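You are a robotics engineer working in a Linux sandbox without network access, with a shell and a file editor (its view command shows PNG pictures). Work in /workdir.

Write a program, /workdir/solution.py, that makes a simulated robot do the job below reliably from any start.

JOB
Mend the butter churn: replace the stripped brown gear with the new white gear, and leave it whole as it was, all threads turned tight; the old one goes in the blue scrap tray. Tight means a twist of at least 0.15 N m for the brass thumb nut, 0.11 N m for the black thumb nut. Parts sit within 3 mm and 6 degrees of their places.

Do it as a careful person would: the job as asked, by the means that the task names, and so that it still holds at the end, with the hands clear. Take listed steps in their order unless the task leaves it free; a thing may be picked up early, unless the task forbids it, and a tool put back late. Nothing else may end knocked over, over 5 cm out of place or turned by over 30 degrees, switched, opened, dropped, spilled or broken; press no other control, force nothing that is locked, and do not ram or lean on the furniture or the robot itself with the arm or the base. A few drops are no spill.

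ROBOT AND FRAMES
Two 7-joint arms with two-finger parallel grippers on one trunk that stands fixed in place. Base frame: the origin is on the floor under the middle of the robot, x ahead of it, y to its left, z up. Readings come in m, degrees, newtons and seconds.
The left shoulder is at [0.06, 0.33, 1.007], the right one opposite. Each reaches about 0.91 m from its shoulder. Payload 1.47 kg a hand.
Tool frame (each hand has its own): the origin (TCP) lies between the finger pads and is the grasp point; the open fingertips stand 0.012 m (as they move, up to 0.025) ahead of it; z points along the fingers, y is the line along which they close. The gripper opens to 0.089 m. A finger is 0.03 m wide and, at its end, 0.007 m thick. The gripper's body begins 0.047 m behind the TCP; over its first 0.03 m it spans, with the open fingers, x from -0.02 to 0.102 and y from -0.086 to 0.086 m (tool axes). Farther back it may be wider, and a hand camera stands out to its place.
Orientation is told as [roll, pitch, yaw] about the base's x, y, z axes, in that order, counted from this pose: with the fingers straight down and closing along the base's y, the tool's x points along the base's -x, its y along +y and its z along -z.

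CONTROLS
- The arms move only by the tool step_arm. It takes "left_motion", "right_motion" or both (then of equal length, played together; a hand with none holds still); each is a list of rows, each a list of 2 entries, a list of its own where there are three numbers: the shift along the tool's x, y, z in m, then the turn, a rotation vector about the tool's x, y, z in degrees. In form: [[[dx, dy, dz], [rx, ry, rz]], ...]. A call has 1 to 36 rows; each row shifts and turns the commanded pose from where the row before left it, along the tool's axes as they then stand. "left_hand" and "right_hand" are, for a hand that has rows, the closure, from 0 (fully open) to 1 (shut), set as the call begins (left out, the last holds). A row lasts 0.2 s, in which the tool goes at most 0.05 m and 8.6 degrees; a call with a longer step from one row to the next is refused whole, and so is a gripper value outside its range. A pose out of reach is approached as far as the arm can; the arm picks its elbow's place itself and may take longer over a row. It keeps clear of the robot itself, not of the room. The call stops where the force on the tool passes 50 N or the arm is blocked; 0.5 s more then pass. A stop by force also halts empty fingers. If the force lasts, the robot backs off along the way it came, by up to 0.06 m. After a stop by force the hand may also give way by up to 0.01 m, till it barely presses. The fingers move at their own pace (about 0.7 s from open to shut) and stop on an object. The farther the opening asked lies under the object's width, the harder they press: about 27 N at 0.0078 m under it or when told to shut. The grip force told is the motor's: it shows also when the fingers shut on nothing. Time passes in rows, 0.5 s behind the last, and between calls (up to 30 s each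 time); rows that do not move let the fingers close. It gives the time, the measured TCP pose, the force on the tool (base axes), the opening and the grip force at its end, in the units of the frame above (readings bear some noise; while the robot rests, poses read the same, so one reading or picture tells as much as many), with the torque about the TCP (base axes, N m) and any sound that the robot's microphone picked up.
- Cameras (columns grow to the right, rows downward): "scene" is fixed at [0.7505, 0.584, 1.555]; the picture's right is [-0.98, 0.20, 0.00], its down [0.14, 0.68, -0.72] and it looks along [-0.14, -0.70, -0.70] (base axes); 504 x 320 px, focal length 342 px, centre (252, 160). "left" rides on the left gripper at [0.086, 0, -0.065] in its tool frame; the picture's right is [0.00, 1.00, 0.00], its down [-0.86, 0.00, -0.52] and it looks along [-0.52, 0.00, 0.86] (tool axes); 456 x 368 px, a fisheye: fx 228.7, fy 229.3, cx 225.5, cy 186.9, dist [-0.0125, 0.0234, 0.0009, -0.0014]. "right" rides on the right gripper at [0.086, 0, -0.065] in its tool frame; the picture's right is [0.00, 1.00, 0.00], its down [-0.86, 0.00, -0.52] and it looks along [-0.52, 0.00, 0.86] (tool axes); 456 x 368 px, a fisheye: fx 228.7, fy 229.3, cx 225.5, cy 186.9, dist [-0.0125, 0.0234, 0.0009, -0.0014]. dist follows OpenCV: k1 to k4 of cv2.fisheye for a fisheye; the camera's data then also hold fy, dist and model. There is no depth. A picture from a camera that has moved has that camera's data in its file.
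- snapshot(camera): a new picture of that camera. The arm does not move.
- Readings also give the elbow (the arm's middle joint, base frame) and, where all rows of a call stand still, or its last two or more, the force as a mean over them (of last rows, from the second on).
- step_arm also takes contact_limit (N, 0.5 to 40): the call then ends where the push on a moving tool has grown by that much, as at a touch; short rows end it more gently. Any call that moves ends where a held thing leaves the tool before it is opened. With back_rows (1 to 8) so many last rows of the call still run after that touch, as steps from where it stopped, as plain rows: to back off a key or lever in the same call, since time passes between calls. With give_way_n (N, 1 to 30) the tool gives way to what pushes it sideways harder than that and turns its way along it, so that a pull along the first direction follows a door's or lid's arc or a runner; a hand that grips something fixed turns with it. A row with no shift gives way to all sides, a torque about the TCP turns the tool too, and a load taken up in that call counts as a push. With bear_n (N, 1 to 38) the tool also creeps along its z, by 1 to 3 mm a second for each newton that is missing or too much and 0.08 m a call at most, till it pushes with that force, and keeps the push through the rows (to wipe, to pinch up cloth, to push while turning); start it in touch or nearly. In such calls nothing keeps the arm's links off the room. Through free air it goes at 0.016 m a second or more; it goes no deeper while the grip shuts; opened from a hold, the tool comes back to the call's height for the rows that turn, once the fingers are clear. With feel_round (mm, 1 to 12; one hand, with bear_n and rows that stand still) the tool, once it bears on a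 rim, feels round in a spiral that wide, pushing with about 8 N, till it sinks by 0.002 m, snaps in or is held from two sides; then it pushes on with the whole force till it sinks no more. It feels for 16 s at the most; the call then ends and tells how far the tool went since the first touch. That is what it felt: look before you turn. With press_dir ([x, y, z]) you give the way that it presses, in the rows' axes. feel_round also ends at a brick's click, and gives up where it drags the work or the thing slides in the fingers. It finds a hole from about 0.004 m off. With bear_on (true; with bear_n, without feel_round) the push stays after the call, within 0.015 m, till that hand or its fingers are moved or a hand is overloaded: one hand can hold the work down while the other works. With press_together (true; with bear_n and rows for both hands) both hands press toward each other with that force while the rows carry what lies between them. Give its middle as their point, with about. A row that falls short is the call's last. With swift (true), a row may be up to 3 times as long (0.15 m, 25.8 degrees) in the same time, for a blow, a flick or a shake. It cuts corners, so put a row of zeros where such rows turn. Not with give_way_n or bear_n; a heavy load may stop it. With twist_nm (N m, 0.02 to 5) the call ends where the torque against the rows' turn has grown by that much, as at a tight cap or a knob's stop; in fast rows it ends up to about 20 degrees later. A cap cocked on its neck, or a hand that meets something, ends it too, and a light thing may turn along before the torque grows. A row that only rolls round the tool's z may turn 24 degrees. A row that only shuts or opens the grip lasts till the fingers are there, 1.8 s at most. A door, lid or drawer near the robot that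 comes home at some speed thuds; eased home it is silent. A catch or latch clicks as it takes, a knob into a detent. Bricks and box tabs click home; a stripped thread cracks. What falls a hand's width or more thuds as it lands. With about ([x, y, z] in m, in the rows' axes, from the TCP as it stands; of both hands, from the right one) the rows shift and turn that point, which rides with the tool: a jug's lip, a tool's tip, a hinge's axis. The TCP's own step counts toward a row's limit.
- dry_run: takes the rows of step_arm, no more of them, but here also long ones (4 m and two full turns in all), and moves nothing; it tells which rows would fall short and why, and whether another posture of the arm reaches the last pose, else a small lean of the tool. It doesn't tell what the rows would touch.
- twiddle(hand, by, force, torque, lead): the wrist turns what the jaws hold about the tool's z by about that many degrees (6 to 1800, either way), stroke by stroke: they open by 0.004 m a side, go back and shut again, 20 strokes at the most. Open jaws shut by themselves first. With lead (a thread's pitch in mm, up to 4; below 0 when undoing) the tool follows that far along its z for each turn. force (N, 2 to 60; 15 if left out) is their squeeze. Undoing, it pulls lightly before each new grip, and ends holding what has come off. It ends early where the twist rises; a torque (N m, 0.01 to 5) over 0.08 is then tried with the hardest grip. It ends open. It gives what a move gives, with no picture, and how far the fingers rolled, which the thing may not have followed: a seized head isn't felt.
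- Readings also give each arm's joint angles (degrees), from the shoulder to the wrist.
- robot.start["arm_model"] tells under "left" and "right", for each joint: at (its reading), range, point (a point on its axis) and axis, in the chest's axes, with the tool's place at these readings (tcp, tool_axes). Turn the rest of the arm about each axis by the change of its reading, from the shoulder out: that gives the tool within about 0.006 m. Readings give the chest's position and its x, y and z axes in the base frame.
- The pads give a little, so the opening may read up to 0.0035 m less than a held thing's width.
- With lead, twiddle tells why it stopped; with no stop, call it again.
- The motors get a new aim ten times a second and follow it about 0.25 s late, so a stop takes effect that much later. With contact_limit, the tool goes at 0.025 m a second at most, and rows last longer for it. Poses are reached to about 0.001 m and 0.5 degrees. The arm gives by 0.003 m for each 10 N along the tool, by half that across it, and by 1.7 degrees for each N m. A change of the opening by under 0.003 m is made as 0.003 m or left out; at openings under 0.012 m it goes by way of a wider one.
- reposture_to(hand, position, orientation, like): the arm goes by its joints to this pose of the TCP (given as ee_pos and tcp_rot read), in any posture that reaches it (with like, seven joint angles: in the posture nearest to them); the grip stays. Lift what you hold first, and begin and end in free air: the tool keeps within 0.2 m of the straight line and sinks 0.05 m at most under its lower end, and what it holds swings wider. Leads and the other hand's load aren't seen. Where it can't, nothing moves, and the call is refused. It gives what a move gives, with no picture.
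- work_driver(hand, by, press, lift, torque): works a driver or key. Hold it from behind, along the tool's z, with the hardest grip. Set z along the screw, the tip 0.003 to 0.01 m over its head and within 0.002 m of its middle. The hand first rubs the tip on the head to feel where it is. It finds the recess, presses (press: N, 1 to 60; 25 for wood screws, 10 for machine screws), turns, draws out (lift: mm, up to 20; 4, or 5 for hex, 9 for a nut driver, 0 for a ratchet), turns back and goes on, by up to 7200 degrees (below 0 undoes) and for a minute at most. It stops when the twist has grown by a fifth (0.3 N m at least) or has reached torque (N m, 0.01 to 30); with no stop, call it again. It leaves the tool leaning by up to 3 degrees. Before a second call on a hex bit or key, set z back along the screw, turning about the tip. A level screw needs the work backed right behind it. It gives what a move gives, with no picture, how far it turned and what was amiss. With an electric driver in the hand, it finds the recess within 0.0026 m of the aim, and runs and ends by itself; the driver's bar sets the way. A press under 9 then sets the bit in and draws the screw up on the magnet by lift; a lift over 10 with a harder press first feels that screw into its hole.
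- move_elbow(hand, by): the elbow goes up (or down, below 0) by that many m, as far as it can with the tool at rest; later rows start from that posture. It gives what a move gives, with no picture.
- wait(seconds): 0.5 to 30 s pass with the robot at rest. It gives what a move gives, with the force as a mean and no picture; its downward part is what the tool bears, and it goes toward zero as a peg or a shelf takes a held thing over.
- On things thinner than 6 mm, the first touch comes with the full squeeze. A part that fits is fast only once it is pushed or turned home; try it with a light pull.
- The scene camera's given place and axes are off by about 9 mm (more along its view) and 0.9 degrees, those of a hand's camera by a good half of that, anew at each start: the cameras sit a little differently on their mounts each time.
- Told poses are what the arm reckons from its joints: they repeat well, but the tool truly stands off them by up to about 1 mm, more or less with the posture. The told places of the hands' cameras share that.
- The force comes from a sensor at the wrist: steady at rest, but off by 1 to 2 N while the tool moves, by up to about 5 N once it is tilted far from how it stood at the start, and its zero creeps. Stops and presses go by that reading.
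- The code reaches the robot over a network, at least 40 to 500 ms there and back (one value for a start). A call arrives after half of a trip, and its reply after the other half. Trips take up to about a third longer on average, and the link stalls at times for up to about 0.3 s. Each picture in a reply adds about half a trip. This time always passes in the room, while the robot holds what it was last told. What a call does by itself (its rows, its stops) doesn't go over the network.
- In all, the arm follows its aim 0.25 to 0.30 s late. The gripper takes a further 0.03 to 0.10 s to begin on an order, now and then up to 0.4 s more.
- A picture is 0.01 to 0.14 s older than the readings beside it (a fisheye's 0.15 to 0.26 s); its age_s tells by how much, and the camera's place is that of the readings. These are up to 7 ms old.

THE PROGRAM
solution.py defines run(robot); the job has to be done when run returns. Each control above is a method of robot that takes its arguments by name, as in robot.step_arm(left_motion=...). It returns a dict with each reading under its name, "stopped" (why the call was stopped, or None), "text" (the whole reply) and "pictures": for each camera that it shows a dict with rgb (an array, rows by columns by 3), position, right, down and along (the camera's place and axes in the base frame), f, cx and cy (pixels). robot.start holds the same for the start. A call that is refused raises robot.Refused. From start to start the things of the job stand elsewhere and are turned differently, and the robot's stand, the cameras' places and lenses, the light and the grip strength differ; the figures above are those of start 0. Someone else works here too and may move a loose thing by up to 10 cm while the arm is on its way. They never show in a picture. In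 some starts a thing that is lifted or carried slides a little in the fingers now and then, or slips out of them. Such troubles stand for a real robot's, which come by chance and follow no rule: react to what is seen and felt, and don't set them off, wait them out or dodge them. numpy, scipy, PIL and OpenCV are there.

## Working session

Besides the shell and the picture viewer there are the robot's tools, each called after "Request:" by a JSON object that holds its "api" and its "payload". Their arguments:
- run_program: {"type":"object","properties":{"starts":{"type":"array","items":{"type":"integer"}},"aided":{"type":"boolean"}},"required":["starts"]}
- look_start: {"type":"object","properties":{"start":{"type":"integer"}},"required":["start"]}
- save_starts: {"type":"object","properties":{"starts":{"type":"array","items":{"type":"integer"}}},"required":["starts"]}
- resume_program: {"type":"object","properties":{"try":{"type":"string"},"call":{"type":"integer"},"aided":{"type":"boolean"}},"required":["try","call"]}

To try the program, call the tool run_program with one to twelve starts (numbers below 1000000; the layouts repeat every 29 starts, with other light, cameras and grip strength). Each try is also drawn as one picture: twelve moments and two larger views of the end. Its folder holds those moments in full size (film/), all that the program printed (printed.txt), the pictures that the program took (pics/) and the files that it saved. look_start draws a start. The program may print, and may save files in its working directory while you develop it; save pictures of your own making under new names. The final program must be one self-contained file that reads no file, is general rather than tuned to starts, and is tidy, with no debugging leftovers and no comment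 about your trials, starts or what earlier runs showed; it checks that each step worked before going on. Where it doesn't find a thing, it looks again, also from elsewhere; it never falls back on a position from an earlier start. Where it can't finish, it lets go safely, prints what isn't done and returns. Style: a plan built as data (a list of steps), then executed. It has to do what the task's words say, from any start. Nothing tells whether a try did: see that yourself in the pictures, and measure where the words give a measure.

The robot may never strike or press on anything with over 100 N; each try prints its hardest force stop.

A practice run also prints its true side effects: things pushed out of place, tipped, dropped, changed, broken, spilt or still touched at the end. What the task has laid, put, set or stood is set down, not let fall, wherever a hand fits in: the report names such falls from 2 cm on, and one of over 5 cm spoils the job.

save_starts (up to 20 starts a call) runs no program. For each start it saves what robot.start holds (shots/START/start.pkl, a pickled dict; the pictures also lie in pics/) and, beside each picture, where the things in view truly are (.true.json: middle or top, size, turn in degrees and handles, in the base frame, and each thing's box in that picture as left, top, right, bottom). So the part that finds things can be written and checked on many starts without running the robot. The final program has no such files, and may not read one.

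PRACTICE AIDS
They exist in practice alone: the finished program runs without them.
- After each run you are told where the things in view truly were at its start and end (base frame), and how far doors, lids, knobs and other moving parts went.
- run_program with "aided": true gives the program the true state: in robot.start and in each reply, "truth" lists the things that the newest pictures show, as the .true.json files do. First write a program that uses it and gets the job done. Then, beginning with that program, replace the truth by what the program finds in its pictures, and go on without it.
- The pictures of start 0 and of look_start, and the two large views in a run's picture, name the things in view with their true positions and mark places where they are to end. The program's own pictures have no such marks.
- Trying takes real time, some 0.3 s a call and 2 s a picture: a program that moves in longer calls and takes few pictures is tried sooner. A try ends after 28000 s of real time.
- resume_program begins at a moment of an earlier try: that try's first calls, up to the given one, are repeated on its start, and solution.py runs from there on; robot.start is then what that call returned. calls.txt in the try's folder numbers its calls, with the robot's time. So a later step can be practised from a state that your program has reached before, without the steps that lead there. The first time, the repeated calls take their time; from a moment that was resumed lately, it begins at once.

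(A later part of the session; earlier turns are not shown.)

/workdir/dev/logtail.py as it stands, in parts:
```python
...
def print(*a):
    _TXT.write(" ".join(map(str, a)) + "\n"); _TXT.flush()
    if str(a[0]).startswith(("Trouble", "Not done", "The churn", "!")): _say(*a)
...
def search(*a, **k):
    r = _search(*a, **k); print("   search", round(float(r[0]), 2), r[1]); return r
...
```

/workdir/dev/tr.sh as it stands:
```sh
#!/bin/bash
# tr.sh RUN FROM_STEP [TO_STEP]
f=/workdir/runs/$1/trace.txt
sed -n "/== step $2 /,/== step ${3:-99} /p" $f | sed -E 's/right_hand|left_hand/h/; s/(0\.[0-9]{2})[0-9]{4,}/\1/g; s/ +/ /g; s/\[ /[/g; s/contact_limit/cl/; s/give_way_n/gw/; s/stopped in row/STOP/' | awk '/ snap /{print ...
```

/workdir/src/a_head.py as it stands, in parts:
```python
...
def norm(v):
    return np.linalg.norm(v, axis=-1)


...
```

```bash
cd /workdir; grep -n -B7 -A3 "has slipped" runs/033_start77/trace.txt | sed -E 's/ +/ /g; s/\[ /[/g' | cut -c1-260; grep -n "slip\|left the\|thud" runs/033_start77/calls.txt | cut -c1-300
```

```text
317-#224 t547 r come_down>go>move 6r {'right_hand': 0.05405405405405406} p[0.6087 -0.0397 0.7888] r[0. 0.1 -149.9] F[-0.9 0.1 0.4] T[-0.02 -0.14 0. ] w0.084 j3 11.8 
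318-#225 t549 r pick>come_down>move 7r {'contact_limit': 5} p[0.6092 -0.0398 0.7633] r[0. 0.1 -149.9] F[-1. 0.2 0.4] T[-0.03 -0.15 -0.01] w0.084 j3 11.3 
319-#226 t551 r pick>seize>grip 1r {'right_hand': 1.0} p[0.609 -0.0394 0.7636] r[0. 0.1 -149.9] F[-0.6 0.8 0.3] T[-0.08 -0.19 0.01] w0.0581 j3 11.3 
320-#227 t552 r install>pick>move 3r {} p[0.6088 -0.0396 0.7884] r[0. 0. -149.9] F[-1. 0.4 -1.5] T[-0.06 -0.13 -0.01] w0.0581 j3 11.7 
321-#228 t554 r insert>go>move 16r {} p[0.5981 -0.1477 0.9192] r[-0.2 0.2 -129.9] F[-1.3 0.6 0. ] T[-0.07 -0.18 0. ] w0.0016 j3 15.2 stopped in row 7 (right hand): the held thing left the tool; the comma heard: thud
322-#229 t556 r go>check>grip 1r {'right_hand': 0.05405405405405406} p[0.5979 -0.1479 0.9194] r[-0.1 0.2 -129.9] F[-1. 0.3 0.4] T[-0.05 -0.15 -0.01] w0.084 j3 15.2 
323-#230 t558 r check>feel>move 7r {'contact_limit': 5} p[0.5977 -0.1477 0.9495] r[-0.1 0.2 -129.9] F[-0.9 0.2 0.1] T[-0.03 -0.13 -0.01] w0.084 j3 15.4 
324:Trouble at 'fit the cover': the cover has slipped out of the right hand
325-#231 t560 r locate>go>move 8r {} p[0.5312 -0.1704 0.8539] r[0. 11.9 -161.2] F[-0.9 0.7 -0.2] T[-0.11 -0.14 -0.04] w0.084 j3 12.0 
326-#232 snap 23 recover>retrieve>locate>snap [buttec [0.681 -0.246 0.855] -98 0] [whiteg [0.672 -0.31 0.93] -1 0] [gearc [0.579 -0.116 0.745] 179 0] [churnc [0.717 -0.436 0.762] 161 0] [thumbn [0.579 -0.43 0.747] 33 0] [thumbn [0.641 -0.461 0.748] 104 0] [bro
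327- search 0.94 [0.5783 -0.1155 0.74 180. ]
--
454-#327 t796 r come_down>go>move 7r {'right_hand': 0.3693693693693695} p[0.745 -0.4456 0.8229] r[0.1 -0.1 160.3] F[-1.2 0.3 0.6] T[-0.04 -0.18 -0.02] w0.0564 j3 -3.3 
455-#328 t799 r pick>come_down>move 12r {'contact_limit': 5} p[0.7449 -0.4454 0.768 ] r[0.1 -0.1 160.3] F[-1.3 0.2 0.8] T[-0.02 -0.19 -0.01] w0.0564 j3 -3.2 
456-#329 t800 r pick>seize>grip 1r {'right_hand': 1.0} p[0.7449 -0.4455 0.7682] r[0.1 -0.1 160.3] F[-1.2 0. 0.8] T[0. -0.17 0. ] w0.03 j3 -3.2 
457-#330 t802 r install>pick>move 3r {} p[0.745 -0.4455 0.7929] r[0.1 -0.1 160.3] F[-1.6 0.4 -0.2] T[-0.06 -0.27 -0.01] w0.03 j3 -3.3 
458-#331 t806 r insert>go>move 20r {} p[0.6753 -0.3165 1.0294] r[0.2 0. -104.9] F[-1.9 0. 1.2] T[0. -0.27 0. ] w0.0 j3 13.8 stopped in row 17 (right hand): the held thing left the tool; the comm heard: thud
459-#332 t807 r go>check>grip 1r {'right_hand': 0.3693693693693695} p[0.6753 -0.3167 1.0294] r[0.1 -0.1 -104.8] F[-1.6 0.3 0.8] T[-0.05 -0.24 -0.01] w0.0559 j3 13.7 heard: thud, thud
460-#333 t809 r check>feel>move 7r {'contact_limit': 5} p[0.6754 -0.3164 1.0586] r[0.1 -0.1 -104.8] F[-1.3 0.4 0.9] T[-0.05 -0.2 -0.02] w0.0559 j3 13.7 
461:Trouble at 'fit the crank': the crank has slipped out of the right hand
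462-#334 t812 r locate>go>move 13r {} p[0.5838 -0.3441 0.9258] r[0. -0.1 -178.6] F[-1.7 0.2 0.9] T[-0.02 -0.26 -0.01] w0.0559 j3 4.0 
463-#335 snap 32 recover>retrieve>locate>snap [buttec [0.681 -0.246 0.855] -99 0] [whiteg [0.672 -0.309 0.93] -11 0] [gearc [0.676 -0.285 0.917] -99 0] [churnc [0.022 -0.539 0.013] -20 90] [thumbn [0.681 -0.248 0.929] -72 0] [thumbn [0.641 -0.461 0.748] 104 0]
464- search 0.38 [0.5194 -0.142 0.74 270. ]
```

```bash
cd /workdir; grep -n "snap\|== step\|note churn" runs/033_start84/trace.txt | sed -E 's/ +/ /g; s/\[ /[/g' | cut -c1-110 | tail -40
```

```text
231:#176 snap 12 pick>calibrate>locate>snap [buttec [0.724 -0.221 0.855] -100 0] [whiteg [0.745 -0.052 0.77] -
236:#178 snap 13 pick>calibrate>locate>snap [buttec [0.724 -0.221 0.855] -100 0] [whiteg [0.745 -0.052 0.77] -
241:#180 snap 14 pick>calibrate>locate>snap [buttec [0.724 -0.221 0.855] -100 0] [whiteg [0.745 -0.052 0.77] -
246:#182 snap 15 pick>calibrate>locate>snap [buttec [0.724 -0.221 0.855] -100 0] [whiteg [0.745 -0.052 0.77] -
253:#184 snap 16 scrap>pick>locate>snap [buttec [0.724 -0.221 0.855] -100 0] [whiteg [0.745 -0.052 0.77] -133 
263:#191 snap 17 scrap>put>in_place>snap [buttec [0.724 -0.221 0.855] -100 0] [whiteg [0.745 -0.052 0.77] -133
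268:== step 8 install ('white gear',)
271:#196 snap 18 hand_on>pick>locate>snap [buttec [0.724 -0.221 0.855] -100 0] [whiteg [0.745 -0.052 0.77] -13
284:#206 snap 19 attempt>install>locate>snap [buttec [0.724 -0.221 0.855] -100 0] [whiteg [0.64 0.005 0.77] -7
287: note churn [0.7181 -0.2528 0.7403 258.8586]
289:#208 snap 20 install>pick>locate>snap [buttec [0.724 -0.221 0.855] -100 0] [whiteg [0.64 0.005 0.77] -73 0
305:== step 9 restore_churn ()
306:== step 10 install ('cover',)
308:#221 snap 21 attempt>install>locate>snap [buttec [0.724 -0.221 0.855] -100 0] [whiteg [0.713 -0.284 0.93] 
311: note churn [0.718 -0.2532 0.7403 258.6229]
313:#223 snap 22 install>pick>locate>snap [buttec [0.724 -0.221 0.855] -100 0] [whiteg [0.713 -0.284 0.93] -10
329:== step 11 install ('brass nut',)
331:#236 snap 23 attempt>install>locate>snap [buttec [0.724 -0.221 0.855] -100 0] [whiteg [0.713 -0.285 0.93] 
334: note churn [0.7183 -0.2532 0.7403 257.7934]
336:#238 snap 24 install>pick>locate>snap [buttec [0.724 -0.221 0.855] -100 0] [whiteg [0.713 -0.285 0.93] -10
406:== step 12 install ('crank',)
408:#304 snap 25 install>square_gear>locate>snap [buttec [0.728 -0.218 0.855] -105 0] [whiteg [0.711 -0.28 0.9
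411: note churn [0.7193 -0.2491 0.7403 253.3372]
418:#311 snap 26 attempt>install>locate>snap [buttec [0.728 -0.218 0.855] -105 0] [whiteg [0.711 -0.28 0.93] -
421: note churn [0.7191 -0.2492 0.7403 253.0548]
423:#313 snap 27 install>pick>locate>snap [buttec [0.728 -0.218 0.855] -105 0] [whiteg [0.711 -0.28 0.93] -105
445:== step 13 install ('black nut',)
447:#332 snap 28 attempt>install>locate>snap [buttec [0.728 -0.218 0.855] -105 0] [whiteg [0.711 -0.28 0.93] -
450: note churn [0.7194 -0.249 0.7403 253.1622]
452:#334 snap 29 install>pick>locate>snap [buttec [0.728 -0.218 0.855] -105 0] [whiteg [0.711 -0.28 0.93] -106
538:== step 14 point_crank ()
540:#416 snap 30 attempt>point_crank>locate>snap [buttec [0.754 -0.274 0.855] -172 0] [whiteg [0.69 -0.284 0.9
543: note churn [0.7198 -0.2786 0.7403 186.3822]
545:#418 snap 31 attempt>point_crank>locate>snap [buttec [0.754 -0.274 0.855] -172 0] [whiteg [0.69 -0.284 0.9
548: note churn [0.7204 -0.2782 0.7403 186.2166]
571:== step 14 point_crank ()
573:== step 14 point_crank ()
575:== step 14 point_crank ()
577:== step 14 point_crank ()
579:== step 14 point_crank ()
```

```bash
cd /workdir; W=200 bash dev/tr.sh 033_start84 13 14 | grep -v "regrip>\(grip\|move\|roll\)" | sed 's/ j3 [-0-9.]*//' | cut -c1-200 | tail -50; cat runs/033_start77/calls.txt | sed -n '331,332p' | cut -c1-400; ls runs/033_start77
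```

```text
#340 t789 r centre>seize>grip 1r {'h': 1.0} p[0.6875 -0.4313 0.7687] r[0.1 -0.1 -140. ] F[-0.4 0.2 -0.4] T[-0.03 -0.07 0. ] w0.0248 
#341 t790 r install>pick>move 3r {} p[0.6873 -0.4315 0.7934] r[0.1 -0.1 -140. ] F[-0.3 0. -0.7] T[0. -0.05 0. ] w0.0248 
#342 t796 r insert>go>move 26r {} p[0.7096 -0.279 1.0151] r[0. -0.1 -20.5] F[-0.5 0. -0.6] T[0.01 -0.07 0. ] w0.0248 
#343 t799 r insert>feel>move 19r {'cl': 3} p[0.71 -0.2788 0.9981] r[0. -0.1 -20.5] F[-0.2 -0.5 -0.5] T[0.02 -0.11 0. ] w0.0248 STOP 12 (right hand): the force on the tool changed by as mu
#344 t800 r install>insert>move 1r {} p[0.7095 -0.2787 1.0041] r[0. -0.1 -20.5] F[-0.4 -0.3 -0.2] T[0.03 -0.06 0. ] w0.0248 
#345 t801 r install>insert>move 3r {} p[0.7096 -0.2803 1.0039] r[0. -0.1 -20.5] F[-0.5 0. -0.6] T[0. -0.07 -0.01] w0.0248 
#346 t803 r insert>feel>move 13r {'cl': 3} p[0.7104 -0.2806 0.9958] r[0.1 -0.2 -20.5] F[-0.4 -0.5 -0.1] T[0.06 -0.14 -0.01] w0.0248 STOP 6 (right hand): the force on the tool changed by as muc
#347 t813 r install>start_thread>roll 36r {'gw': 1, 'bear_n': 4, 'twist_nm': 0.08} p[0.7104 -0.2805 0.9945] r[0.2 -0.5 29.2] F[-1.8 -0.3 4.1] T[-0.06 -0.15 0.01] w0.0248 
#348 t816 r on_thread>feel>move 8r {'cl': 3.5} p[0.7104 -0.2805 0.9945] r[0.2 -0.5 29.2] F[-0.6 -0.3 -1. ] T[0.08 -0.06 -0.01] w0.0248 STOP 8 (right hand): the force on the tool changed by as muc
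#349 t817 r start_thread>on_thread>move 1r {} p[0.7104 -0.2805 0.9945] r[0.2 -0.5 29.2] F[-0.2 -0.1 -0.7] T[0.04 -0.03 -0.01] w0.0248 
#354 t825 r regrip>seize>shut_gently 6r {'gw': 1, 'h': 1.0} p[0.7101 -0.2803 0.9954] r[0.1 -0.1 -20.4] F[0.2 1.1 -0.2] T[0.04 -0.07 0. ] w0.0248 
#355 t834 r install>screw_down>roll 36r {'gw': 1, 'twist_nm': 0.08} p[0.7083 -0.2811 0.9943] r[0. 0.2 29. ] F[-1.7 0. -0.2] T[0.01 -0.07 -0.03] w0.0248 
#360 t843 r regrip>seize>shut_gently 6r {'gw': 1, 'h': 1.0} p[0.7098 -0.2815 0.9943] r[0. 0.2 -20.5] F[-1. -0.5 -0.2] T[-0.04 -0.12 -0.02] w0.0244 
#361 t855 r install>screw_down>roll 36r {'gw': 1, 'twist_nm': 0.08} p[0.7074 -0.2806 0.9932] r[0.1 -0.2 29.3] F[-1.4 -0.9 -0.3] T[0. -0.07 -0.03] w0.0244 
#366 t863 r regrip>seize>shut_gently 6r {'gw': 1, 'h': 1.0} p[0.7078 -0.2821 0.9932] r[-0.2 -0.1 -20.4] F[-0.6 -0.9 -0.2] T[0.02 -0.14 -0.02] w0.0244 
#367 t873 r install>screw_down>roll 36r {'gw': 1, 'twist_nm': 0.08} p[0.7053 -0.282 0.9925] r[-0.2 -0.3 29.4] F[-2.3 -1.3 -0.3] T[0. -0.06 0. ] w0.0244 
#372 t882 r regrip>seize>shut_gently 6r {'gw': 1, 'h': 1.0} p[0.706 -0.2846 0.9936] r[0.1 0. -20.7] F[1.3 -1.4 -0.6] T[0.07 -0.12 -0.03] w0.0248 
#373 t893 r install>screw_down>roll 36r {'gw': 1, 'twist_nm': 0.08} p[0.7027 -0.2842 0.9923] r[0.3 0. 29.5] F[-1. -0.9 -0.2] T[0. -0.08 -0.01] w0.0248 
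#378 t901 r regrip>seize>shut_gently 6r {'gw': 1, 'h': 1.0} p[0.7041 -0.2868 0.9922] r[-0.1 0. -20.8] F[-0.8 -2.3 -0.3] T[-0.09 -0.11 -0.01] w0.0248 
#379 t913 r install>screw_down>roll 36r {'gw': 1, 'twist_nm': 0.08} p[0.701 -0.2885 0.9912] r[-0.4 -0.7 29.4] F[1.5 0.9 -0.3] T[0.01 -0.16 0. ] w0.0248 
#384 t922 r regrip>seize>shut_gently 6r {'gw': 1, 'h': 1.0} p[0.702 -0.2917 0.991 ] r[0. -0.4 -20.5] F[-1.2 -2.2 -0.6] T[0.03 -0.12 -0.02] w0.0248 
#385 t933 r install>screw_down>roll 36r {'gw': 1, 'twist_nm': 0.08} p[0.6961 -0.2925 0.9903] r[-0.1 -0.6 37.5] F[-3. -1. -0.5] T[-0.04 -0.05 -0.1 ] w0.0248 STOP 34 (right hand): the torque grew by the
#390 t941 r regrip>seize>shut_gently 6r {'gw': 1, 'h': 1.0} p[0.6979 -0.2879 0.9902] r[0.2 0. -115.8] F[-2.7 1.8 -0.6] T[-0.05 -0.21 -0.02] w0.0248 
#391 t942 r screw_down>tighten>roll 2r {} p[0.6982 -0.2879 0.9901] r[0.3 0. -119.4] F[-3.7 1.2 -0.4] T[-0.1 -0.18 0.08] w0.0248 
#392 t943 r screw_down>tighten>roll 2r {} p[0.6984 -0.288 0.99 ] r[0.1 0. -123.6] F[-3.3 1.5 -0.5] T[-0.04 -0.2 0.12] w0.0248 
#393 t944 r screw_down>tighten>roll 2r {} p[0.6987 -0.2881 0.9896] r[0.1 0. -127.5] F[-3.1 1.7 -0.5] T[-0.04 -0.15 0.14] w0.0248 
#394 t946 r screw_down>tighten>roll 2r {} p[0.6987 -0.2884 0.9896] r[0.3 0. -131.4] F[1. -0.8 -2.3] T[-0.02 -0.13 0.09] w0.0248 
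#395 t947 r screw_down>tighten>roll 2r {} p[0.6984 -0.2885 0.9897] r[0.1 0.1 -135.7] F[0.2 -0.5 -2.7] T[-0.03 -0.13 0.05] w0.0244 
#396 t948 r screw_down>tighten>roll 2r {} p[0.698 -0.2876 0.9897] r[-0.2 0.2 -139.5] F[-2.7 0.7 -3.1] T[0.03 -0.15 0.14] w0.0244 
#397 t949 r screw_down>tighten>roll 2r {} p[0.6986 -0.2873 0.9901] r[0. 0.1 -143.5] F[-1.6 2.2 -3.2] T[0.01 -0.13 0.12] w0.0248 
#398 t950 r screw_down>tighten>roll 2r {} p[0.6991 -0.2885 0.9899] r[0.1 0.2 -147.6] F[1.8 2.1 -3.9] T[-0.01 -0.14 -0.02] w0.0248 
#399 t951 r screw_down>tighten>roll 2r {} p[0.6984 -0.2888 0.9901] r[0.1 0.1 -151.5] F[-1.6 -0.9 -3. ] T[-0.04 -0.12 0.15] w0.0248 
#400 t952 r screw_down>tighten>roll 2r {} p[0.6988 -0.2857 0.99 ] r[0.1 0.2 -155.5] F[-0.2 2.8 -2.2] T[-0.05 -0.16 0.06] w0.0248 
#401 t953 r screw_down>tighten>roll 2r {} p[0.6996 -0.2872 0.99 ] r[0.2 0.3 -159.5] F[1.5 2. -2.7] T[0.07 -0.2 0.04] w0.0248 
#402 t954 r screw_down>tighten>roll 2r {} p[0.699 -0.289 0.9898] r[0.2 -0.1 -163.6] F[0.3 -1.3 -1.7] T[-0.08 -0.29 0.1 ] w0.0248 
#403 t955 r screw_down>tighten>roll 2r {} p[0.6984 -0.2866 0.99 ] r[-0.1 -0.1 -167.4] F[-1.2 3.3 -3.5] T[0.04 -0.01 0.13] w0.0248 
#404 t956 r screw_down>tighten>roll 2r {} p[0.6996 -0.2871 0.9901] r[-0.1 0.2 -171.6] F[0.9 2.8 -3. ] T[0.12 -0.35 0.05] w0.0248 
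#405 t958 r screw_down>tighten>roll 2r {} p[0.7 -0.2882 0.9903] r[0. 0.3 -175.8] F[1.8 1.4 -3. ] T[0.11 -0.28 -0.01] w0.0248 
#406 t959 r screw_down>tighten>roll 2r {} p[0.6999 -0.2899 0.9902] r[0.2 0.1 -179.9] F[2.1 -0.6 -2. ] T[-0.06 -0.3 -0.03] w0.0248 
#407 t960 r screw_down>tighten>roll 2r {} p[0.6981 -0.2901 0.9901] r[0.3 0. 176.4] F[-2.4 -1.9 -1.1] T[-0.02 -0.1 0.01] w0.0248 
#408 t961 r screw_down>tighten>roll 2r {} p[0.698 -0.2864 0.9901] r[0. 0. 172.5] F[-3.1 1.6 -1.2] T[-0.08 -0.03 0.05] w0.0248 
#409 t962 r screw_down>tighten>roll 2r {} p[0.6991 -0.286 0.9904] r[-0.3 0.1 168.6] F[0.9 3.1 -1.9] T[0.06 -0.32 0.05] w0.0248 
twists [0. 0.08 0.12 0.14 0.09 0.05 0.14 0.12 -0.02 0.15 0.06 0.04 0.1 0.13 0.05 -0.01 -0.03 0.01 0.05 0.05]
#410 t964 r install>release>grip 1r {'h': 0.42} p[0.6983 -0.288 0.9904] r[0.1 -0.1 168. ] F[-0.7 0.5 -0.4] T[-0.07 -0.09 0. ] w0.0516 
#411 t965 r install>release>move 1r {} p[0.6985 -0.2881 1.0099] r[0.1 -0.1 168. ] F[-1. 0.3 -0.3] T[-0.04 -0.14 0. ] w0.0516 
#412 t967 r feel_top>go>move 4r {'h': 0.86} p[0.7108 -0.2801 1.0143] r[0.1 -0.1 168. ] F[-1. 0.2 -0.6] T[-0.02 -0.14 0. ] w0.0116 
#413 t970 r feel_top>feel>move 17r {'cl': 2.5} p[0.7111 -0.28 1.0022] r[0.2 -0.1 168. ] F[-1.7 0.4 0.4] T[-0.04 -0.14 -0.01] w0.0116 STOP 12 (right hand): the force on the tool changed by as mu
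#414 t971 r install>feel_top>move 1r {} p[0.7105 -0.2796 1.0138] r[0.1 -0.1 168.5] F[-1. 0.3 -0.5] T[-0.04 -0.15 0. ] w0.0116 
above black nut 0.0
== step 14 point_crank ()
331 805.5 s step_arm
332 807.0 s step_arm
calls.txt
ckpt.pkl
film
film.png
log.pkl
pics
printed.txt
solution.py
trace.txt
```

```bash
cd /workdir; cat > dev/carries.py <<'EOF'
import sys,glob,re,numpy as np
for d in sorted(sum((glob.glob('/workdir/runs/'+p) for p in sys.argv[1:]),[])):
    out=[];cur=None;grab=None;prev=None;path=0
    for l in open(d+'/trace.txt'):
        if l.startswith('== step'): cur=l.split("'")[1].replace(' ','')[:6] if "'" in l else None
        m=re.search(r"^#\d+ t(\d+) (.) (\S+) .*?p\[(.*?)\] r\[(.*?)\] F\[(.*?)\].* w([0-9.]+)",l)
        if not m: continue
        t,who,p,F,w=int(m[1]),m[3],np.array([*map(float,m[4].split())]),[*map(float,m[6].split())],float(m[7])
        if re.search(r"(pick|centre)>seize>grip",who) or 'take_off>seize' in who: grab=None; base=(t,p,'T' if 'take_off' not in who else 'C')
        if re.search(r"pick>move|take_off>feel>move",who) and grab is None and prev is not None: grab=(prev[0],prev[1],base[2]); path=0
        if grab: path+=np.linalg.norm(p-prev[1])
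        if grab and 'left the tool' in l:
            out.append(f"**SLIP {cur} {grab[2]} dt{t-grab[0]} path{path*100:.0f} rise{(p[2]-grab[1][2])*100:.0f} {who.split('>')[0]} w{w}"); grab=None
        elif grab and 'put>feel' in who:
            z0={'cover':.7635,'browng':.786,'whiteg':.786}.get(cur,.768); dz=(p[2]-z0)*1000
            if dz>1.8 and not (cur=='browng' and dz<5.5): out.append(f"slide {cur} dt{t-grab[0]} {dz:.1f}")
            grab=None
        elif grab and 'release' in who:
            z0={'cover':.9355,'whiteg':.946,'crank':.970}.get(cur); dz=(p[2]-z0)*1000 if z0 else 0
            if dz>2: out.append(f"slide-in {cur} dt{t-grab[0]} {dz:.1f}")
            grab=None
        prev=(t,p)
    if out: print(d[-11:],' | '.join(out))
EOF
python3 dev/carries.py '02[5-9]*' '03[1-9]*'; grep -h "shift_churn" runs/032_start75/trace.txt | sed -E 's/ +/ /g' | cut -c1-220; grep -h twists runs/03[23]*/trace.txt | sed -E 's/ +/ /g' | cut -c1-120
```

```text
027_start29 slide crank dt9 1.8
027_start46 slide whiteg dt8 7.4
028_start60 **SLIP cover T dt3 path15 rise13 locate w0.0
028_start61 slide cover dt12 3.0
028_start62 slide crank dt9 3.3 | slide brassn dt12 2.8 | **SLIP cover C dt3 path5 rise5 take_off w0.0
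029_start61 slide whiteg dt82 6.6 | slide whiteg dt71 12.1
029_start62 slide crank dt10 3.4 | slide brassn dt12 1.9 | slide brassn dt8 5.1 | slide brassn dt9 4.1 | slide-in crank dt17 3.8
029_start63 **SLIP cover C dt2 path2 rise2 take_off w0.0248 | **SLIP cover T dt1 path3 rise3 install w0.0357
029_start65 slide whiteg dt6 7.6
031_start67 slide crank dt10 2.1
031_start68 slide crank dt9 1.9 | slide-in crank dt19 5.8
032_start75 slide whiteg dt8 8.6
033_start73 **SLIP browng T dt3 path13 rise4 put w0.0 | slide-in cover dt13 3.3 | slide brassn dt7 17.7
033_start76 slide blackn dt10 1.8 | slide crank dt11 4.6 | slide brassn dt10 2.0
033_start77 **SLIP cover T dt3 path19 rise16 insert w0.0016 | **SLIP crank T dt6 path30 rise26 insert w0.0
033_start79 slide-in crank dt12 11.2
033_start80 **SLIP cover C dt7 path43 rise-7 put w0.0 | **SLIP cover T dt3 path19 rise18 insert w0.0
033_start82 slide-in whiteg dt13 17.7
033_start84 slide-in cover dt11 4.2
033_start85 slide blackn dt11 2.1
#192 snap 20 make_way>shift_churn>locate>snap [buttec [0.724 -0.166 0.855] -102 0] [whiteg [0.853 -0.109 0.77] 47 0] [gearc [0.761 -0.356 0.745] 150 0] [churnc [0.614 0.006 0.762] -149 0] [thumbn [0.624 -0.354 0.747] 96 
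#194 t479 r shift_churn>come_down>move 12r {'contact_limit': 5} p[ 0.7164 -0.1986 0.9251] r[ 0.2 0.3 -102.3] F[ 0. -0.1 0.5] T[ 0.02 0.01 -0.01] w0.084 j3 11.0 
#195 t482 r shift_churn>seize>shut_gently 6r {'give_way_n': 1, 'right_hand': 1.0} p[ 0.7163 -0.1985 0.9253] r[ 0.2 0.4 -102.4] F[0.1 1.8 0.7] T[-0.11 0.12 0.01] w0.0579 j3 11.0 
#196 t488 r make_way>shift_churn>move 30r {} p[ 0.6774 -0.2487 0.9255] r[ 0.1 0.1 -132.1] F[ 0.1 -0.2 -9.8] T[0.02 0.01 0. ] w0.0579 j3 6.0 
#197 t489 r shift_churn>release>grip 1r {'right_hand': 0.05405405405405406} p[ 0.6766 -0.2489 0.9256] r[ 0.2 0.2 -132.6] F[0.2 0. 0.3] T[ 0.01 0.03 -0.01] w0.0837 j3 5.9 
#198 t491 r shift_churn>release>move 2r {} p[ 0.677 -0.2485 0.9757] r[ 0.1 0.2 -132.6] F[0.4 0. 0.4] T[ 0.01 0.06 -0.02] w0.0837 j3 6.1 
#254 snap 32 restore_churn>shift_churn>locate>snap [buttec [0.699 -0.224 0.855] -132 0] [whiteg [0.656 -0.272 0.93] 74 0] [gearc [0.761 -0.356 0.745] 150 0] [churnc [0.614 0.006 0.762] -149 0] [thumbn [0.624 -0.354 0.747
#256 t602 r shift_churn>come_down>move 11r {'contact_limit': 5} p[ 0.677 -0.2494 0.9245] r[ -0.1 -0.1 -132.4] F[0.4 0.2 0.6] T[-0.03 0.06 -0.01] w0.084 j3 46.9 
#257 t604 r shift_churn>seize>shut_gently 6r {'give_way_n': 1, 'right_hand': 1.0} p[ 0.6771 -0.2491 0.9248] r[ -0.1 -0.1 -131.9] F[1.7 2.2 0.3] T[-0.25 -0.08 0.04] w0.0579 j3 46.9 
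#258 t611 r restore_churn>shift_churn>move 30r {} p[ 0.7175 -0.1988 0.925 ] r[ 0. 0. -102.4] F[ 0.4 0.2 -10.9] T[-0.09 0.1 -0.02] w0.0579 j3 46.7 
#259 t612 r shift_churn>release>grip 1r {'right_hand': 0.05405405405405406} p[ 0.717 -0.1988 0.9253] r[ 0.1 0. -102.4] F[0.4 0.5 0. ] T[-0.07 0.05 -0.01] w0.0837 j3 46.6 
#260 t614 r shift_churn>release>move 2r {} p[ 0.7168 -0.1986 0.9748] r[ 0. 0. -102.5] F[0.5 0.4 0.1] T[-0.06 0.07 -0.02] w0.0837 j3 45.8 
twists [0. 0.11 0.16 0.19 0.2 0.24]
twists [0. 0.15 0.17 0.2 ]
twists [0. 0.11 0.14 0.12 0.22 0.23]
twists [0. 0.11 0.15 0.17 0.19]
twists [0. 0.13 0.14 0.2 0.22]
twists [0. 0.14 0.17 0.18]
twists [0. 0.13 0.14 0.15 0.19 0.23 0.27]
twists [0. 0.13 0.16 0.19]
twists [0. 0.24 0.21]
twists [0. 0.16 0.17]
twists [0. 0.27 0.27]
twists [0. 0.09 0.13 0.16 0.2 0.23]
twists [0. 0.12 0.17 0.18]
twists [0. 0.15 0.2 0.14 0.12 0.13 0.12 0.21 0.22]
twists [0. 0.13 0.16 0.19]
twists [0. 0.21 0.21]
twists [0. 0.16 0.19]
twists [0. 0.11 0.17 0.2 0.24]
twists [0. 0.14 0.16 0.19]
twists [0. 0.25 0.25]
twists [0. 0.13 0.16 0.19]
twists [0. 0.11 0.17 0.19 0.23 0.26]
twists [0. 0.13 0.14 0.2 0.17]
twists [0. 0.21 0.23]
twists [ 0. 0.08 0.12 0.14 0.09 0.05 0.14 0.12 -0.02 0.15 0.06 0.04 0.1 0.13 0.05 -0.01 -0.03 0.01 0.05 0.05]
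twists [0. 0.25 0.24]
twists [0. 0.11 0.13 0.18 0.19]
twists [0. 0.18 0.24 0.24]
twists [0. 0.14 0.18 0.19]
```

```bash
cd /workdir; W=330 bash dev/tr.sh 033_start73 11 12 | sed 's/ j3 [-0-9.]*//; s/\[buttec.*\(\[thumbn[^]]*\][^]]*\] \[thumbn[^]]*\][^]]*\]\).*/\1/' | cut -c1-190 | head -75
```

```text
== step 11 install ('brass nut',)
#256 t586 r locate>go>move 11r {} p[0.6242 -0.2376 1.0414] r[0.1 -0.2 -117.2] F[0.5 0.3 -0.1] T[-0.06 0.06 -0.02] w0.0122 
#257 snap 33 attempt>install>locate>snap [thumbn [0.581 -0.399 0.747] 140 0] [thumbn [0.626 -0.356 0.748] 126 0]
 search 0.8 [0.6526 -0.1724 0.7397 284.1366]
 fit 1.0 [0.6529 -0.172 0.7397 284.1036] 
 note churn [0.6529 -0.172 0.7397 284.1036]
#258 t589 r locate>go>move 12r {} p[0.5068 -0.4062 0.8419] r[0. 0.3 -159.7] F[0.5 0.4 -0.2] T[-0.07 0.07 -0.01] w0.0122 
#259 snap 34 install>pick>locate>snap [thumbn [0.581 -0.399 0.747] 140 0] [thumbn [0.626 -0.356 0.748] 126 0]
 search 0.95 [0.5799 -0.3975 0.7397 0. ]
 fit 0.85 [0.5804 -0.3988 0.7397 0. ] 
 note brass nut [0.5804 -0.3988 0.7397 0. ]
#260 t592 r come_down>go>move 6r {'h': 0.43} p[0.5806 -0.3991 0.7975] r[0.3 0.1 -150.1] F[0.4 0.4 -0.1] T[-0.08 0.06 -0.01] w0.0503 
#261 t594 r pick>come_down>move 7r {'cl': 5} p[0.5805 -0.3983 0.768 ] r[-0.3 0.2 -150.1] F[0.7 0.5 0. ] T[-0.08 0.09 -0.01] w0.0503 
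#262 t595 r pick>seize>grip 1r {'h': 1.0} p[0.5806 -0.3983 0.768 ] r[-0.3 0.2 -150.1] F[0.6 0.4 -0.1] T[-0.07 0.08 -0.02] w0.0 
#263 t596 r seize>release>grip 1r {'h': 0.43} p[0.5806 -0.3983 0.768 ] r[-0.3 0.2 -150.1] F[0.6 0.4 -0.1] T[-0.06 0.08 -0.02] w0.0496 
#264 t597 r seize>release>move 1r {} p[0.5811 -0.3982 0.7976] r[-0.1 0.1 -150. ] F[0.6 0.4 -0.2] T[-0.07 0.09 -0.02] w0.05 
Trouble at 'screw on the brass nut': the right hand has missed the brass nut
== step 11 install ('brass nut',)
#265 t600 r locate>go>move 12r {} p[0.6242 -0.2374 1.0422] r[0.2 0. -117.1] F[0.5 0.5 0.1] T[-0.08 0.07 -0.01] w0.05 
#266 snap 35 attempt>install>locate>snap [thumbn [0.553 -0.495 0.747] 133 0] [thumbn [0.626 -0.356 0.748] 126 0]
 search 0.79 [0.6529 -0.172 0.7397 284.1036]
 fit 1.0 [0.653 -0.1721 0.7397 283.9917] 
 note churn [0.653 -0.1721 0.7397 283.9917]
#267 t603 r locate>go>move 12r {} p[0.5092 -0.4115 0.8423] r[-0.2 0.1 -150.3] F[0.6 0.4 0. ] T[-0.07 0.09 -0.02] w0.05 
#268 snap 36 install>pick>locate>snap [thumbn [0.553 -0.495 0.747] 133 0] [thumbn [0.626 -0.356 0.748] 126 0]
 search 0.96 [0.5544 -0.4908 0.7397 0. ]
 fit 0.88 [0.5527 -0.4972 0.7397 0. ] 
 note brass nut [0.5527 -0.4972 0.7397 0. ]
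#269 t605 r locate>go>move 6r {} p[0.4431 -0.4569 0.8247] r[18.4 15.3 -147.7] F[1.6 1.2 -0.6] T[-0.18 0.18 -0.11] w0.05 
#270 snap 37 install>pick>locate>snap [thumbn [0.553 -0.495 0.747] 133 0] [thumbn [0.626 -0.356 0.748] 126 0]
 search 0.96 [0.5507 -0.4912 0.7397 0. ]
 fit 0.72 [0.5529 -0.4955 0.7397 0. ] 
 note brass nut [0.5529 -0.4955 0.7397 0. ]
Trouble at 'screw on the brass nut': the right hand can't get at the brass nut
== step 11 install ('brass nut',)
#271 t610 r locate>go>move 17r {} p[0.496 -0.4195 0.8422] r[0. 0.1 107.7] F[0.6 0.4 -0.3] T[-0.07 0.08 -0.02] w0.05 
#272 snap 38 hand_on>pick>locate>snap [thumbn [0.553 -0.495 0.747] 133 0] [thumbn [0.626 -0.356 0.748] 126 0]
 search 0.98 [0.5529 -0.4935 0.7397 0. ]
 fit 0.68 [0.5529 -0.494 0.7397 0. ] 
 note brass nut [0.5529 -0.494 0.7397 0. ]
#273 t616 r come_down>go>move 19r {'h': 0.43} p[0.5394 -0.4775 0.7908] r[0.1 45.1 130. ] F[2.2 2. -1. ] T[-0.31 0.16 -0.33] w0.05 
#274 t618 r pick>come_down>move 7r {'cl': 5} p[0.5529 -0.4937 0.7694] r[0.1 45.1 130. ] F[2. 2.3 -1.1] T[-0.35 0.12 -0.34] w0.0496 
#275 t619 r pick>seize>grip 1r {'h': 1.0} p[0.5529 -0.4935 0.7696] r[0.1 45.1 130. ] F[1.8 2.4 -1.2] T[-0.33 0.11 -0.32] w0.0235 
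#276 t620 r hand_on>pick>move 3r {} p[0.5529 -0.4938 0.795 ] r[0.1 45.1 130. ] F[2.1 2.1 -1.7] T[-0.34 0.13 -0.34] w0.0235 
#277 t623 r put>go>move 9r {} p[0.5647 -0.4002 0.7977] r[-0.1 45.1 170.1] F[2.2 2. -1.5] T[-0.24 0.11 -0.26] w0.0235 
#278 t626 r put>feel>move 10r {'cl': 3} p[0.5676 -0.3941 0.7857] r[0.8 45.8 171.6] F[2.2 1.7 -1.3] T[-0.22 0.14 -0.25] w0.0235 STOP 7 (right hand): the arm was blocked (forearm on somethi
#279 t627 r lay_aside>put>move 1r {} p[0.5644 -0.3991 0.8081] r[-0.3 45. 169.8] F[2.3 2.1 -1.4] T[-0.25 0.13 -0.28] w0.0235 
Trouble at 'screw on the brass nut': the brass nut doesn't come to rest where it should
== step 11 install ('brass nut',)
#280 t629 r put>go>move 6r {} p[0.5794 -0.4148 0.7973] r[0.3 45.1 150.2] F[2.4 2. -1.6] T[-0.28 0.14 -0.33] w0.0235 
#281 t631 r put>feel>move 10r {'cl': 3} p[0.5801 -0.4142 0.7695] r[0.3 45.1 150.2] F[2.4 2. -1. ] T[-0.29 0.13 -0.34] w0.0235 STOP 10 (right hand): the force on the tool changed by as mu
#282 t632 r put>release>grip 1r {'h': 0.43} p[0.58 -0.4142 0.7695] r[0.3 45.1 150.2] F[2.3 2.1 -0.9] T[-0.29 0.14 -0.33] w0.0503 
#283 t633 r put>release>move 1r {} p[0.5613 -0.4039 0.7906] r[0.2 45.1 150.2] F[2.3 2. -1. ] T[-0.27 0.14 -0.32] w0.0503 
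#284 t640 r locate>go>move 24r {} p[0.6248 -0.2365 1.0412] r[-0.1 -0.3 -117.1] F[0.6 0.4 -0.3] T[-0.08 0.1 -0.01] w0.0503 
#285 snap 39 attempt>install>locate>snap [thumbn [0.581 -0.415 0.747] 154 0] [thumbn [0.626 -0.356 0.748] 126 0]
 search 0.8 [0.653 -0.1721 0.7397 283.9917]
 fit 1.0 [0.6527 -0.1717 0.7397 284.0795] 
 note churn [0.6527 -0.1717 0.7397 284.0795]
#286 t643 r locate>go>move 13r {} p[0.4958 -0.4003 0.842 ] r[0.2 0. 170. ] F[0.7 0.2 -0.1] T[-0.05 0.09 -0.01] w0.0503 
#287 snap 40 install>pick>locate>snap [thumbn [0.581 -0.415 0.747] 154 0] [thumbn [0.626 -0.356 0.748] 126 0]
 search 0.98 [0.5805 -0.4144 0.7397 0. ]
 fit 1.0 [0.5809 -0.4141 0.7397 0. ] 
 note brass nut [0.5809 -0.4141 0.7397 0. ]
#288 t645 r come_down>go>move 6r {'h': 0.43} p[0.5815 -0.4137 0.7974] r[0.2 0. 170.1] F[0.6 0.5 0. ] T[-0.08 0.09 -0.01] w0.0503 
#289 t647 r pick>come_down>move 7r {'cl': 5} p[0.5808 -0.4138 0.7674] r[0.2 0. 170.1] F[0.5 0.5 0.2] T[-0.08 0.07 -0.01] w0.0503 
#290 t648 r pick>seize>grip 1r {'h': 1.0} p[0.5807 -0.4135 0.7675] r[-0.2 -0.1 170.1] F[0.7 0.6 0.1] T[-0.1 0.07 -0.02] w0.0241 
#291 t649 r pick>centre>grip 1r {'h': 0.59} p[0.5807 -0.4135 0.7675] r[-0.2 -0.1 170.1] F[0.5 0.6 -0.1] T[-0.1 0.06 -0.01] w0.036 
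#292 t651 r pick>centre>roll 4r {} p[0.5809 -0.413 0.7675] r[0. -0.1 -99.8] F[0.6 0.5 -0.1] T[-0.08 0.09 -0.01] w0.036 
#293 t652 r centre>seize>grip 1r {'h': 1.0} p[0.5809 -0.414 0.7674] r[-0.1 0. -99.9] F[0.3 0.4 0.1] T[-0.05 0.08 -0.02] w0.0235 
#294 t653 r install>pick>move 3r {} p[0.5812 -0.4139 0.7936] r[0. 0. -100.] F[0.6 0.6 -0.8] T[-0.09 0.09 -0.01] w0.0235 
#295 t657 r insert>go>move 18r {} p[0.6445 -0.1412 0.9752] r[-0.1 -0.2 -7.1] F[0.7 0.4 -0.6] T[-0.07 0.1 -0.02] w0.0235 
#296 t660 r insert>feel>move 19r {'cl': 3} p[0.6446 -0.142 0.9541] r[-0.1 -0.2 -7.1] F[0.8 0.4 0.1] T[-0.08 0.13 -0.01] w0.0235 STOP 13 (right hand): the force on the tool changed by as mu
#297 t671 r install>start_thread>roll 36r {'gw': 1, 'bear_n': 4, 'twist_nm': 0.08} p[0.6447 -0.1417 0.9535] r[-0.3 -0.5 42.6] F[0.2 0.1 4.1] T[-0.06 0.16 0.01] w0.0235 
#298 t673 r on_thread>feel>move 8r {'cl': 3.5} p[0.6446 -0.1417 0.9535] r[-0.3 -0.5 42.7] F[0.9 0.3 -0.6] T[-0.03 0.14 -0.02] w0.0235 STOP 8 (right hand): the force on the tool changed by as
#299 t674 r start_thread>on_thread>move 1r {} p[0.6447 -0.1417 0.9535] r[-0.2 -0.5 42.7] F[1.1 0.4 -0.3] T[-0.03 0.15 0. ] w0.0235 
```

```bash
cd /workdir; grep -B8 -A12 "has slipped" runs/033_start73/trace.txt | sed -E 's/ +/ /g; s/\[ /[/g; s/\[buttec.*\[browng/[browng/' | cut -c1-220;  W=100 bash dev/tr.sh 033_start82 8 9 | tail -12 | cut -c1-170; W=100 bash dev/tr.sh 033_start79 12 13 | tail -11| cut -c1-170
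```

```text
 note brown gear [0.5625 0.1091 0.7397 0. ]
#177 t431 l come_down>go>move 6r {'left_hand': 0.4763513513513514} p[0.5623 0.1085 0.8406] r[0.1 -0.3 160. ] F[-0.1 -0.1 0.1] T[0. -0.01 0.02] w0.0462 j3 2.0 
#178 t434 l pick>come_down>move 12r {'contact_limit': 5} p[0.5623 0.1086 0.786 ] r[-0.1 0.1 160. ] F[-0.1 -0.1 0.1] T[-0.02 -0.02 0.02] w0.0462 j3 1.8 
#179 t435 l pick>seize>grip 1r {'left_hand': 1.0} p[0.5623 0.1086 0.7861] r[-0.1 0.1 160. ] F[0.1 -0.3 0.1] T[0.01 0.01 0.01] w0.019 j3 1.8 
#180 t436 l scrap>pick>move 3r {} p[0.5626 0.1092 0.811 ] r[-0.1 0.1 160. ] F[0. 0. -0.4] T[-0.03 0.01 0.01] w0.019 j3 1.9 
#181 t438 l put>go>move 6r {} p[0.6257 0.1849 0.8307] r[0.1 -0.2 167.7] F[0.4 -0.5 -0.3] T[0.02 0.06 0.02] w0.0 j3 -1.0 stopped in row 5 (left hand): the held thing left the tool; the comman
#182 t439 l go>check>grip 1r {'left_hand': 0.4763513513513514} p[0.6253 0.1847 0.8305] r[0. -0.2 167.8] F[0.2 -0.1 -0.1] T[-0.01 0.04 0.01] w0.0469 j3 -1.1 
#183 t441 l check>feel>move 7r {'contact_limit': 5} p[0.6258 0.1849 0.8607] r[0. -0.1 167.8] F[0.2 -0.2 -0.1] T[0. 0.03 0.01] w0.0469 j3 -1.1 
Trouble at 'put the brown gear in the tray': the brown gear has slipped out of the left hand
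#184 t444 l go>go>move 13r {} p[0.3895 0.2808 1.1272] r[0.1 0.1 179.8] F[0.4 -0.2 -0.1] T[0.01 0.06 0.01] w0.0469 j3 -2.7 
#185 t448 r locate>go>move 18r {} p[0.5589 0.1277 0.8944] r[-0.1 -0.2 -137.8] F[0.7 0.5 0.1] T[-0.08 0.1 -0.01] w0.0462 j3 16.0 
#186 snap 17 recover>retrieve>locate>snap [browng [0.58 0.143 0.77] -88 0] [scrapt [0.646 0.209 0.751] -79 0]
 search 0.93 [0.5797 0.1429 0.7397 0. ]
 fit 0.77 [0.5789 0.1426 0.7397 0. ] 
 note brown gear [0.5789 0.1426 0.7397 0. ]
#187 t450 r locate>go>move 5r {} p[0.5153 0.0842 0.8951] r[-0.1 -0.2 -137.3] F[0.6 0.6 0. ] T[-0.08 0.1 -0.02] w0.0462 j3 17.6 
#188 snap 18 recover>retrieve>locate>snap [browng [0.58 0.143 0.77] -88 0] [scrapt [0.646 0.209 0.751] -79 0]
 search 0.94 [0.5789 0.1426 0.7397 0. ]
 fit 0.82 [0.5797 0.1433 0.7397 0. ] 
 note brown gear [0.5797 0.1433 0.7397 0. ]
== step 7 scrap ('brown gear',)
#207 t545 r pick>come_down>move 12r {'cl': 5} p[0.6124 -0.1723 0.7859] r[0.1 -0.3 110.2] F[-0.5 0.7 0. ] T[-0.1 -0.07 -0.01] w0.046 j3 -16.2 
#208 t546 r pick>seize>grip 1r {'h': 1.0} p[0.6123 -0.1722 0.786 ] r[0.2 0. 110.2] F[-0.2 1.1 0.1] T[-0.14 -0.02 -0.01] w0.0195 j3 -16.4 
#209 t548 r install>pick>move 3r {} p[0.6121 -0.1722 0.811 ] r[0.1 0. 110.2] F[-0.3 0.8 -0.1] T[-0.11 -0.04 -0.01] w0.0195 j3 -17.1 
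#210 t553 r insert>go>move 20r {} p[0.653 -0.0812 1.0318] r[-0.1 -0.2 -157.5] F[-0.5 1.2 -0.3] T[-0.17 -0.08 -0.01] w0.0195 j3 -2.7 
#211 t558 r insert>feel>move 25r {'cl': 9} p[0.6527 -0.0822 0.964 ] r[0. -0.2 -157.5] F[-1.3 -1.2 -0.2] T[-0.15 -0.08 -0.01] w0.0191 j3 -2.5 STOP 21 (right hand): the for
#212 t559 r install>release>grip 1r {'h': 0.47} p[0.6527 -0.0809 0.9637] r[-0.1 -0.2 -157.5] F[-0.5 0.9 0.2] T[-0.13 -0.07 -0.01] w0.046 j3 -2.5 
#213 t560 r install>release>move 2r {} p[0.6527 -0.081 1.0029] r[-0.1 -0.2 -157.5] F[-0.1 0.5 -0.2] T[-0.07 0. -0.01] w0.046 j3 -2.4 
#214 t562 r feel_top>go>move 4r {'h': 0.86} p[0.6528 -0.0809 0.9969] r[-0.1 -0.2 -157. ] F[-0.6 1.1 0.3] T[-0.16 -0.08 -0.01] w0.0121 j3 -2.3 
#215 t565 r feel_top>feel>move 17r {'cl': 2.5} p[0.6531 -0.081 0.9851] r[0. -0.2 -157. ] F[-0.4 0.8 0.8] T[-0.13 -0.05 -0.01] w0.0121 j3 -2.2 STOP 12 (right hand): the fo
#216 t566 r install>feel_top>move 1r {} p[0.6529 -0.081 0.9971] r[0.1 0.2 -157.5] F[-0.5 1. 0.1] T[-0.15 -0.07 -0.01] w0.0121 j3 -2.3 
above white gear -0.0
== step 9 restore_churn ()
#302 t833 r pick>seize>grip 1r {'h': 1.0} p[0.7179 -0.5207 0.7681] r[0.1 -0.1 170.1] F[-0.7 0.7 -0.4] T[-0.08 -0.11 -0.06] w0.0301 j3 -4.0 
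#303 t835 r install>pick>move 3r {} p[0.7176 -0.5208 0.7925] r[0.1 -0.1 170.2] F[-1. 0.7 -1.1] T[-0.1 -0.15 -0.05] w0.0301 j3 -4.1 
#304 t840 r insert>go>move 21r {} p[0.7031 -0.1977 1.0139] r[0. -0.1 -56.4] F[-1. 0.9 -0.9] T[-0.11 -0.12 -0.03] w0.0301 j3 22.0 
#305 t843 r insert>feel>move 14r {'cl': 9} p[0.7032 -0.199 0.981 ] r[-0.1 -0.1 -56.5] F[-1.7 0.2 0.2] T[-0.11 -0.12 -0.04] w0.0301 j3 22.2 STOP 11 (right hand): the force
#306 t845 r install>release>grip 1r {'h': 0.36} p[0.7037 -0.1979 0.9812] r[-0.1 -0.1 -56.5] F[-0.8 0.6 -0.3] T[-0.09 -0.11 -0.04] w0.056 j3 22.2 
#307 t846 r install>release>move 2r {} p[0.703 -0.1977 1.0209] r[0. -0.1 -56.4] F[-0.7 0.8 -0.2] T[-0.11 -0.09 -0.04] w0.056 j3 21.7 
#308 t848 r feel_top>go>move 4r {'h': 0.86} p[0.7033 -0.1981 0.9977] r[-0.1 -0.1 -56.5] F[-0.7 0.6 -0.1] T[-0.09 -0.1 -0.04] w0.0125 j3 22.0 
#309 t852 r feel_top>feel>move 17r {'cl': 2.5} p[0.7041 -0.1978 0.985 ] r[-0.1 -0.1 -56.5] F[-1.1 0.7 0.5] T[-0.11 -0.12 -0.03] w0.0125 j3 22.0 STOP 12 (right hand): the 
#310 t853 r install>feel_top>move 1r {} p[0.7039 -0.198 0.9973] r[-0.1 -0.1 -56.5] F[-0.6 0.8 -0.4] T[-0.12 -0.09 -0.04] w0.0125 j3 21.9 
above crank -0.9
== step 13 install ('black nut',)
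```

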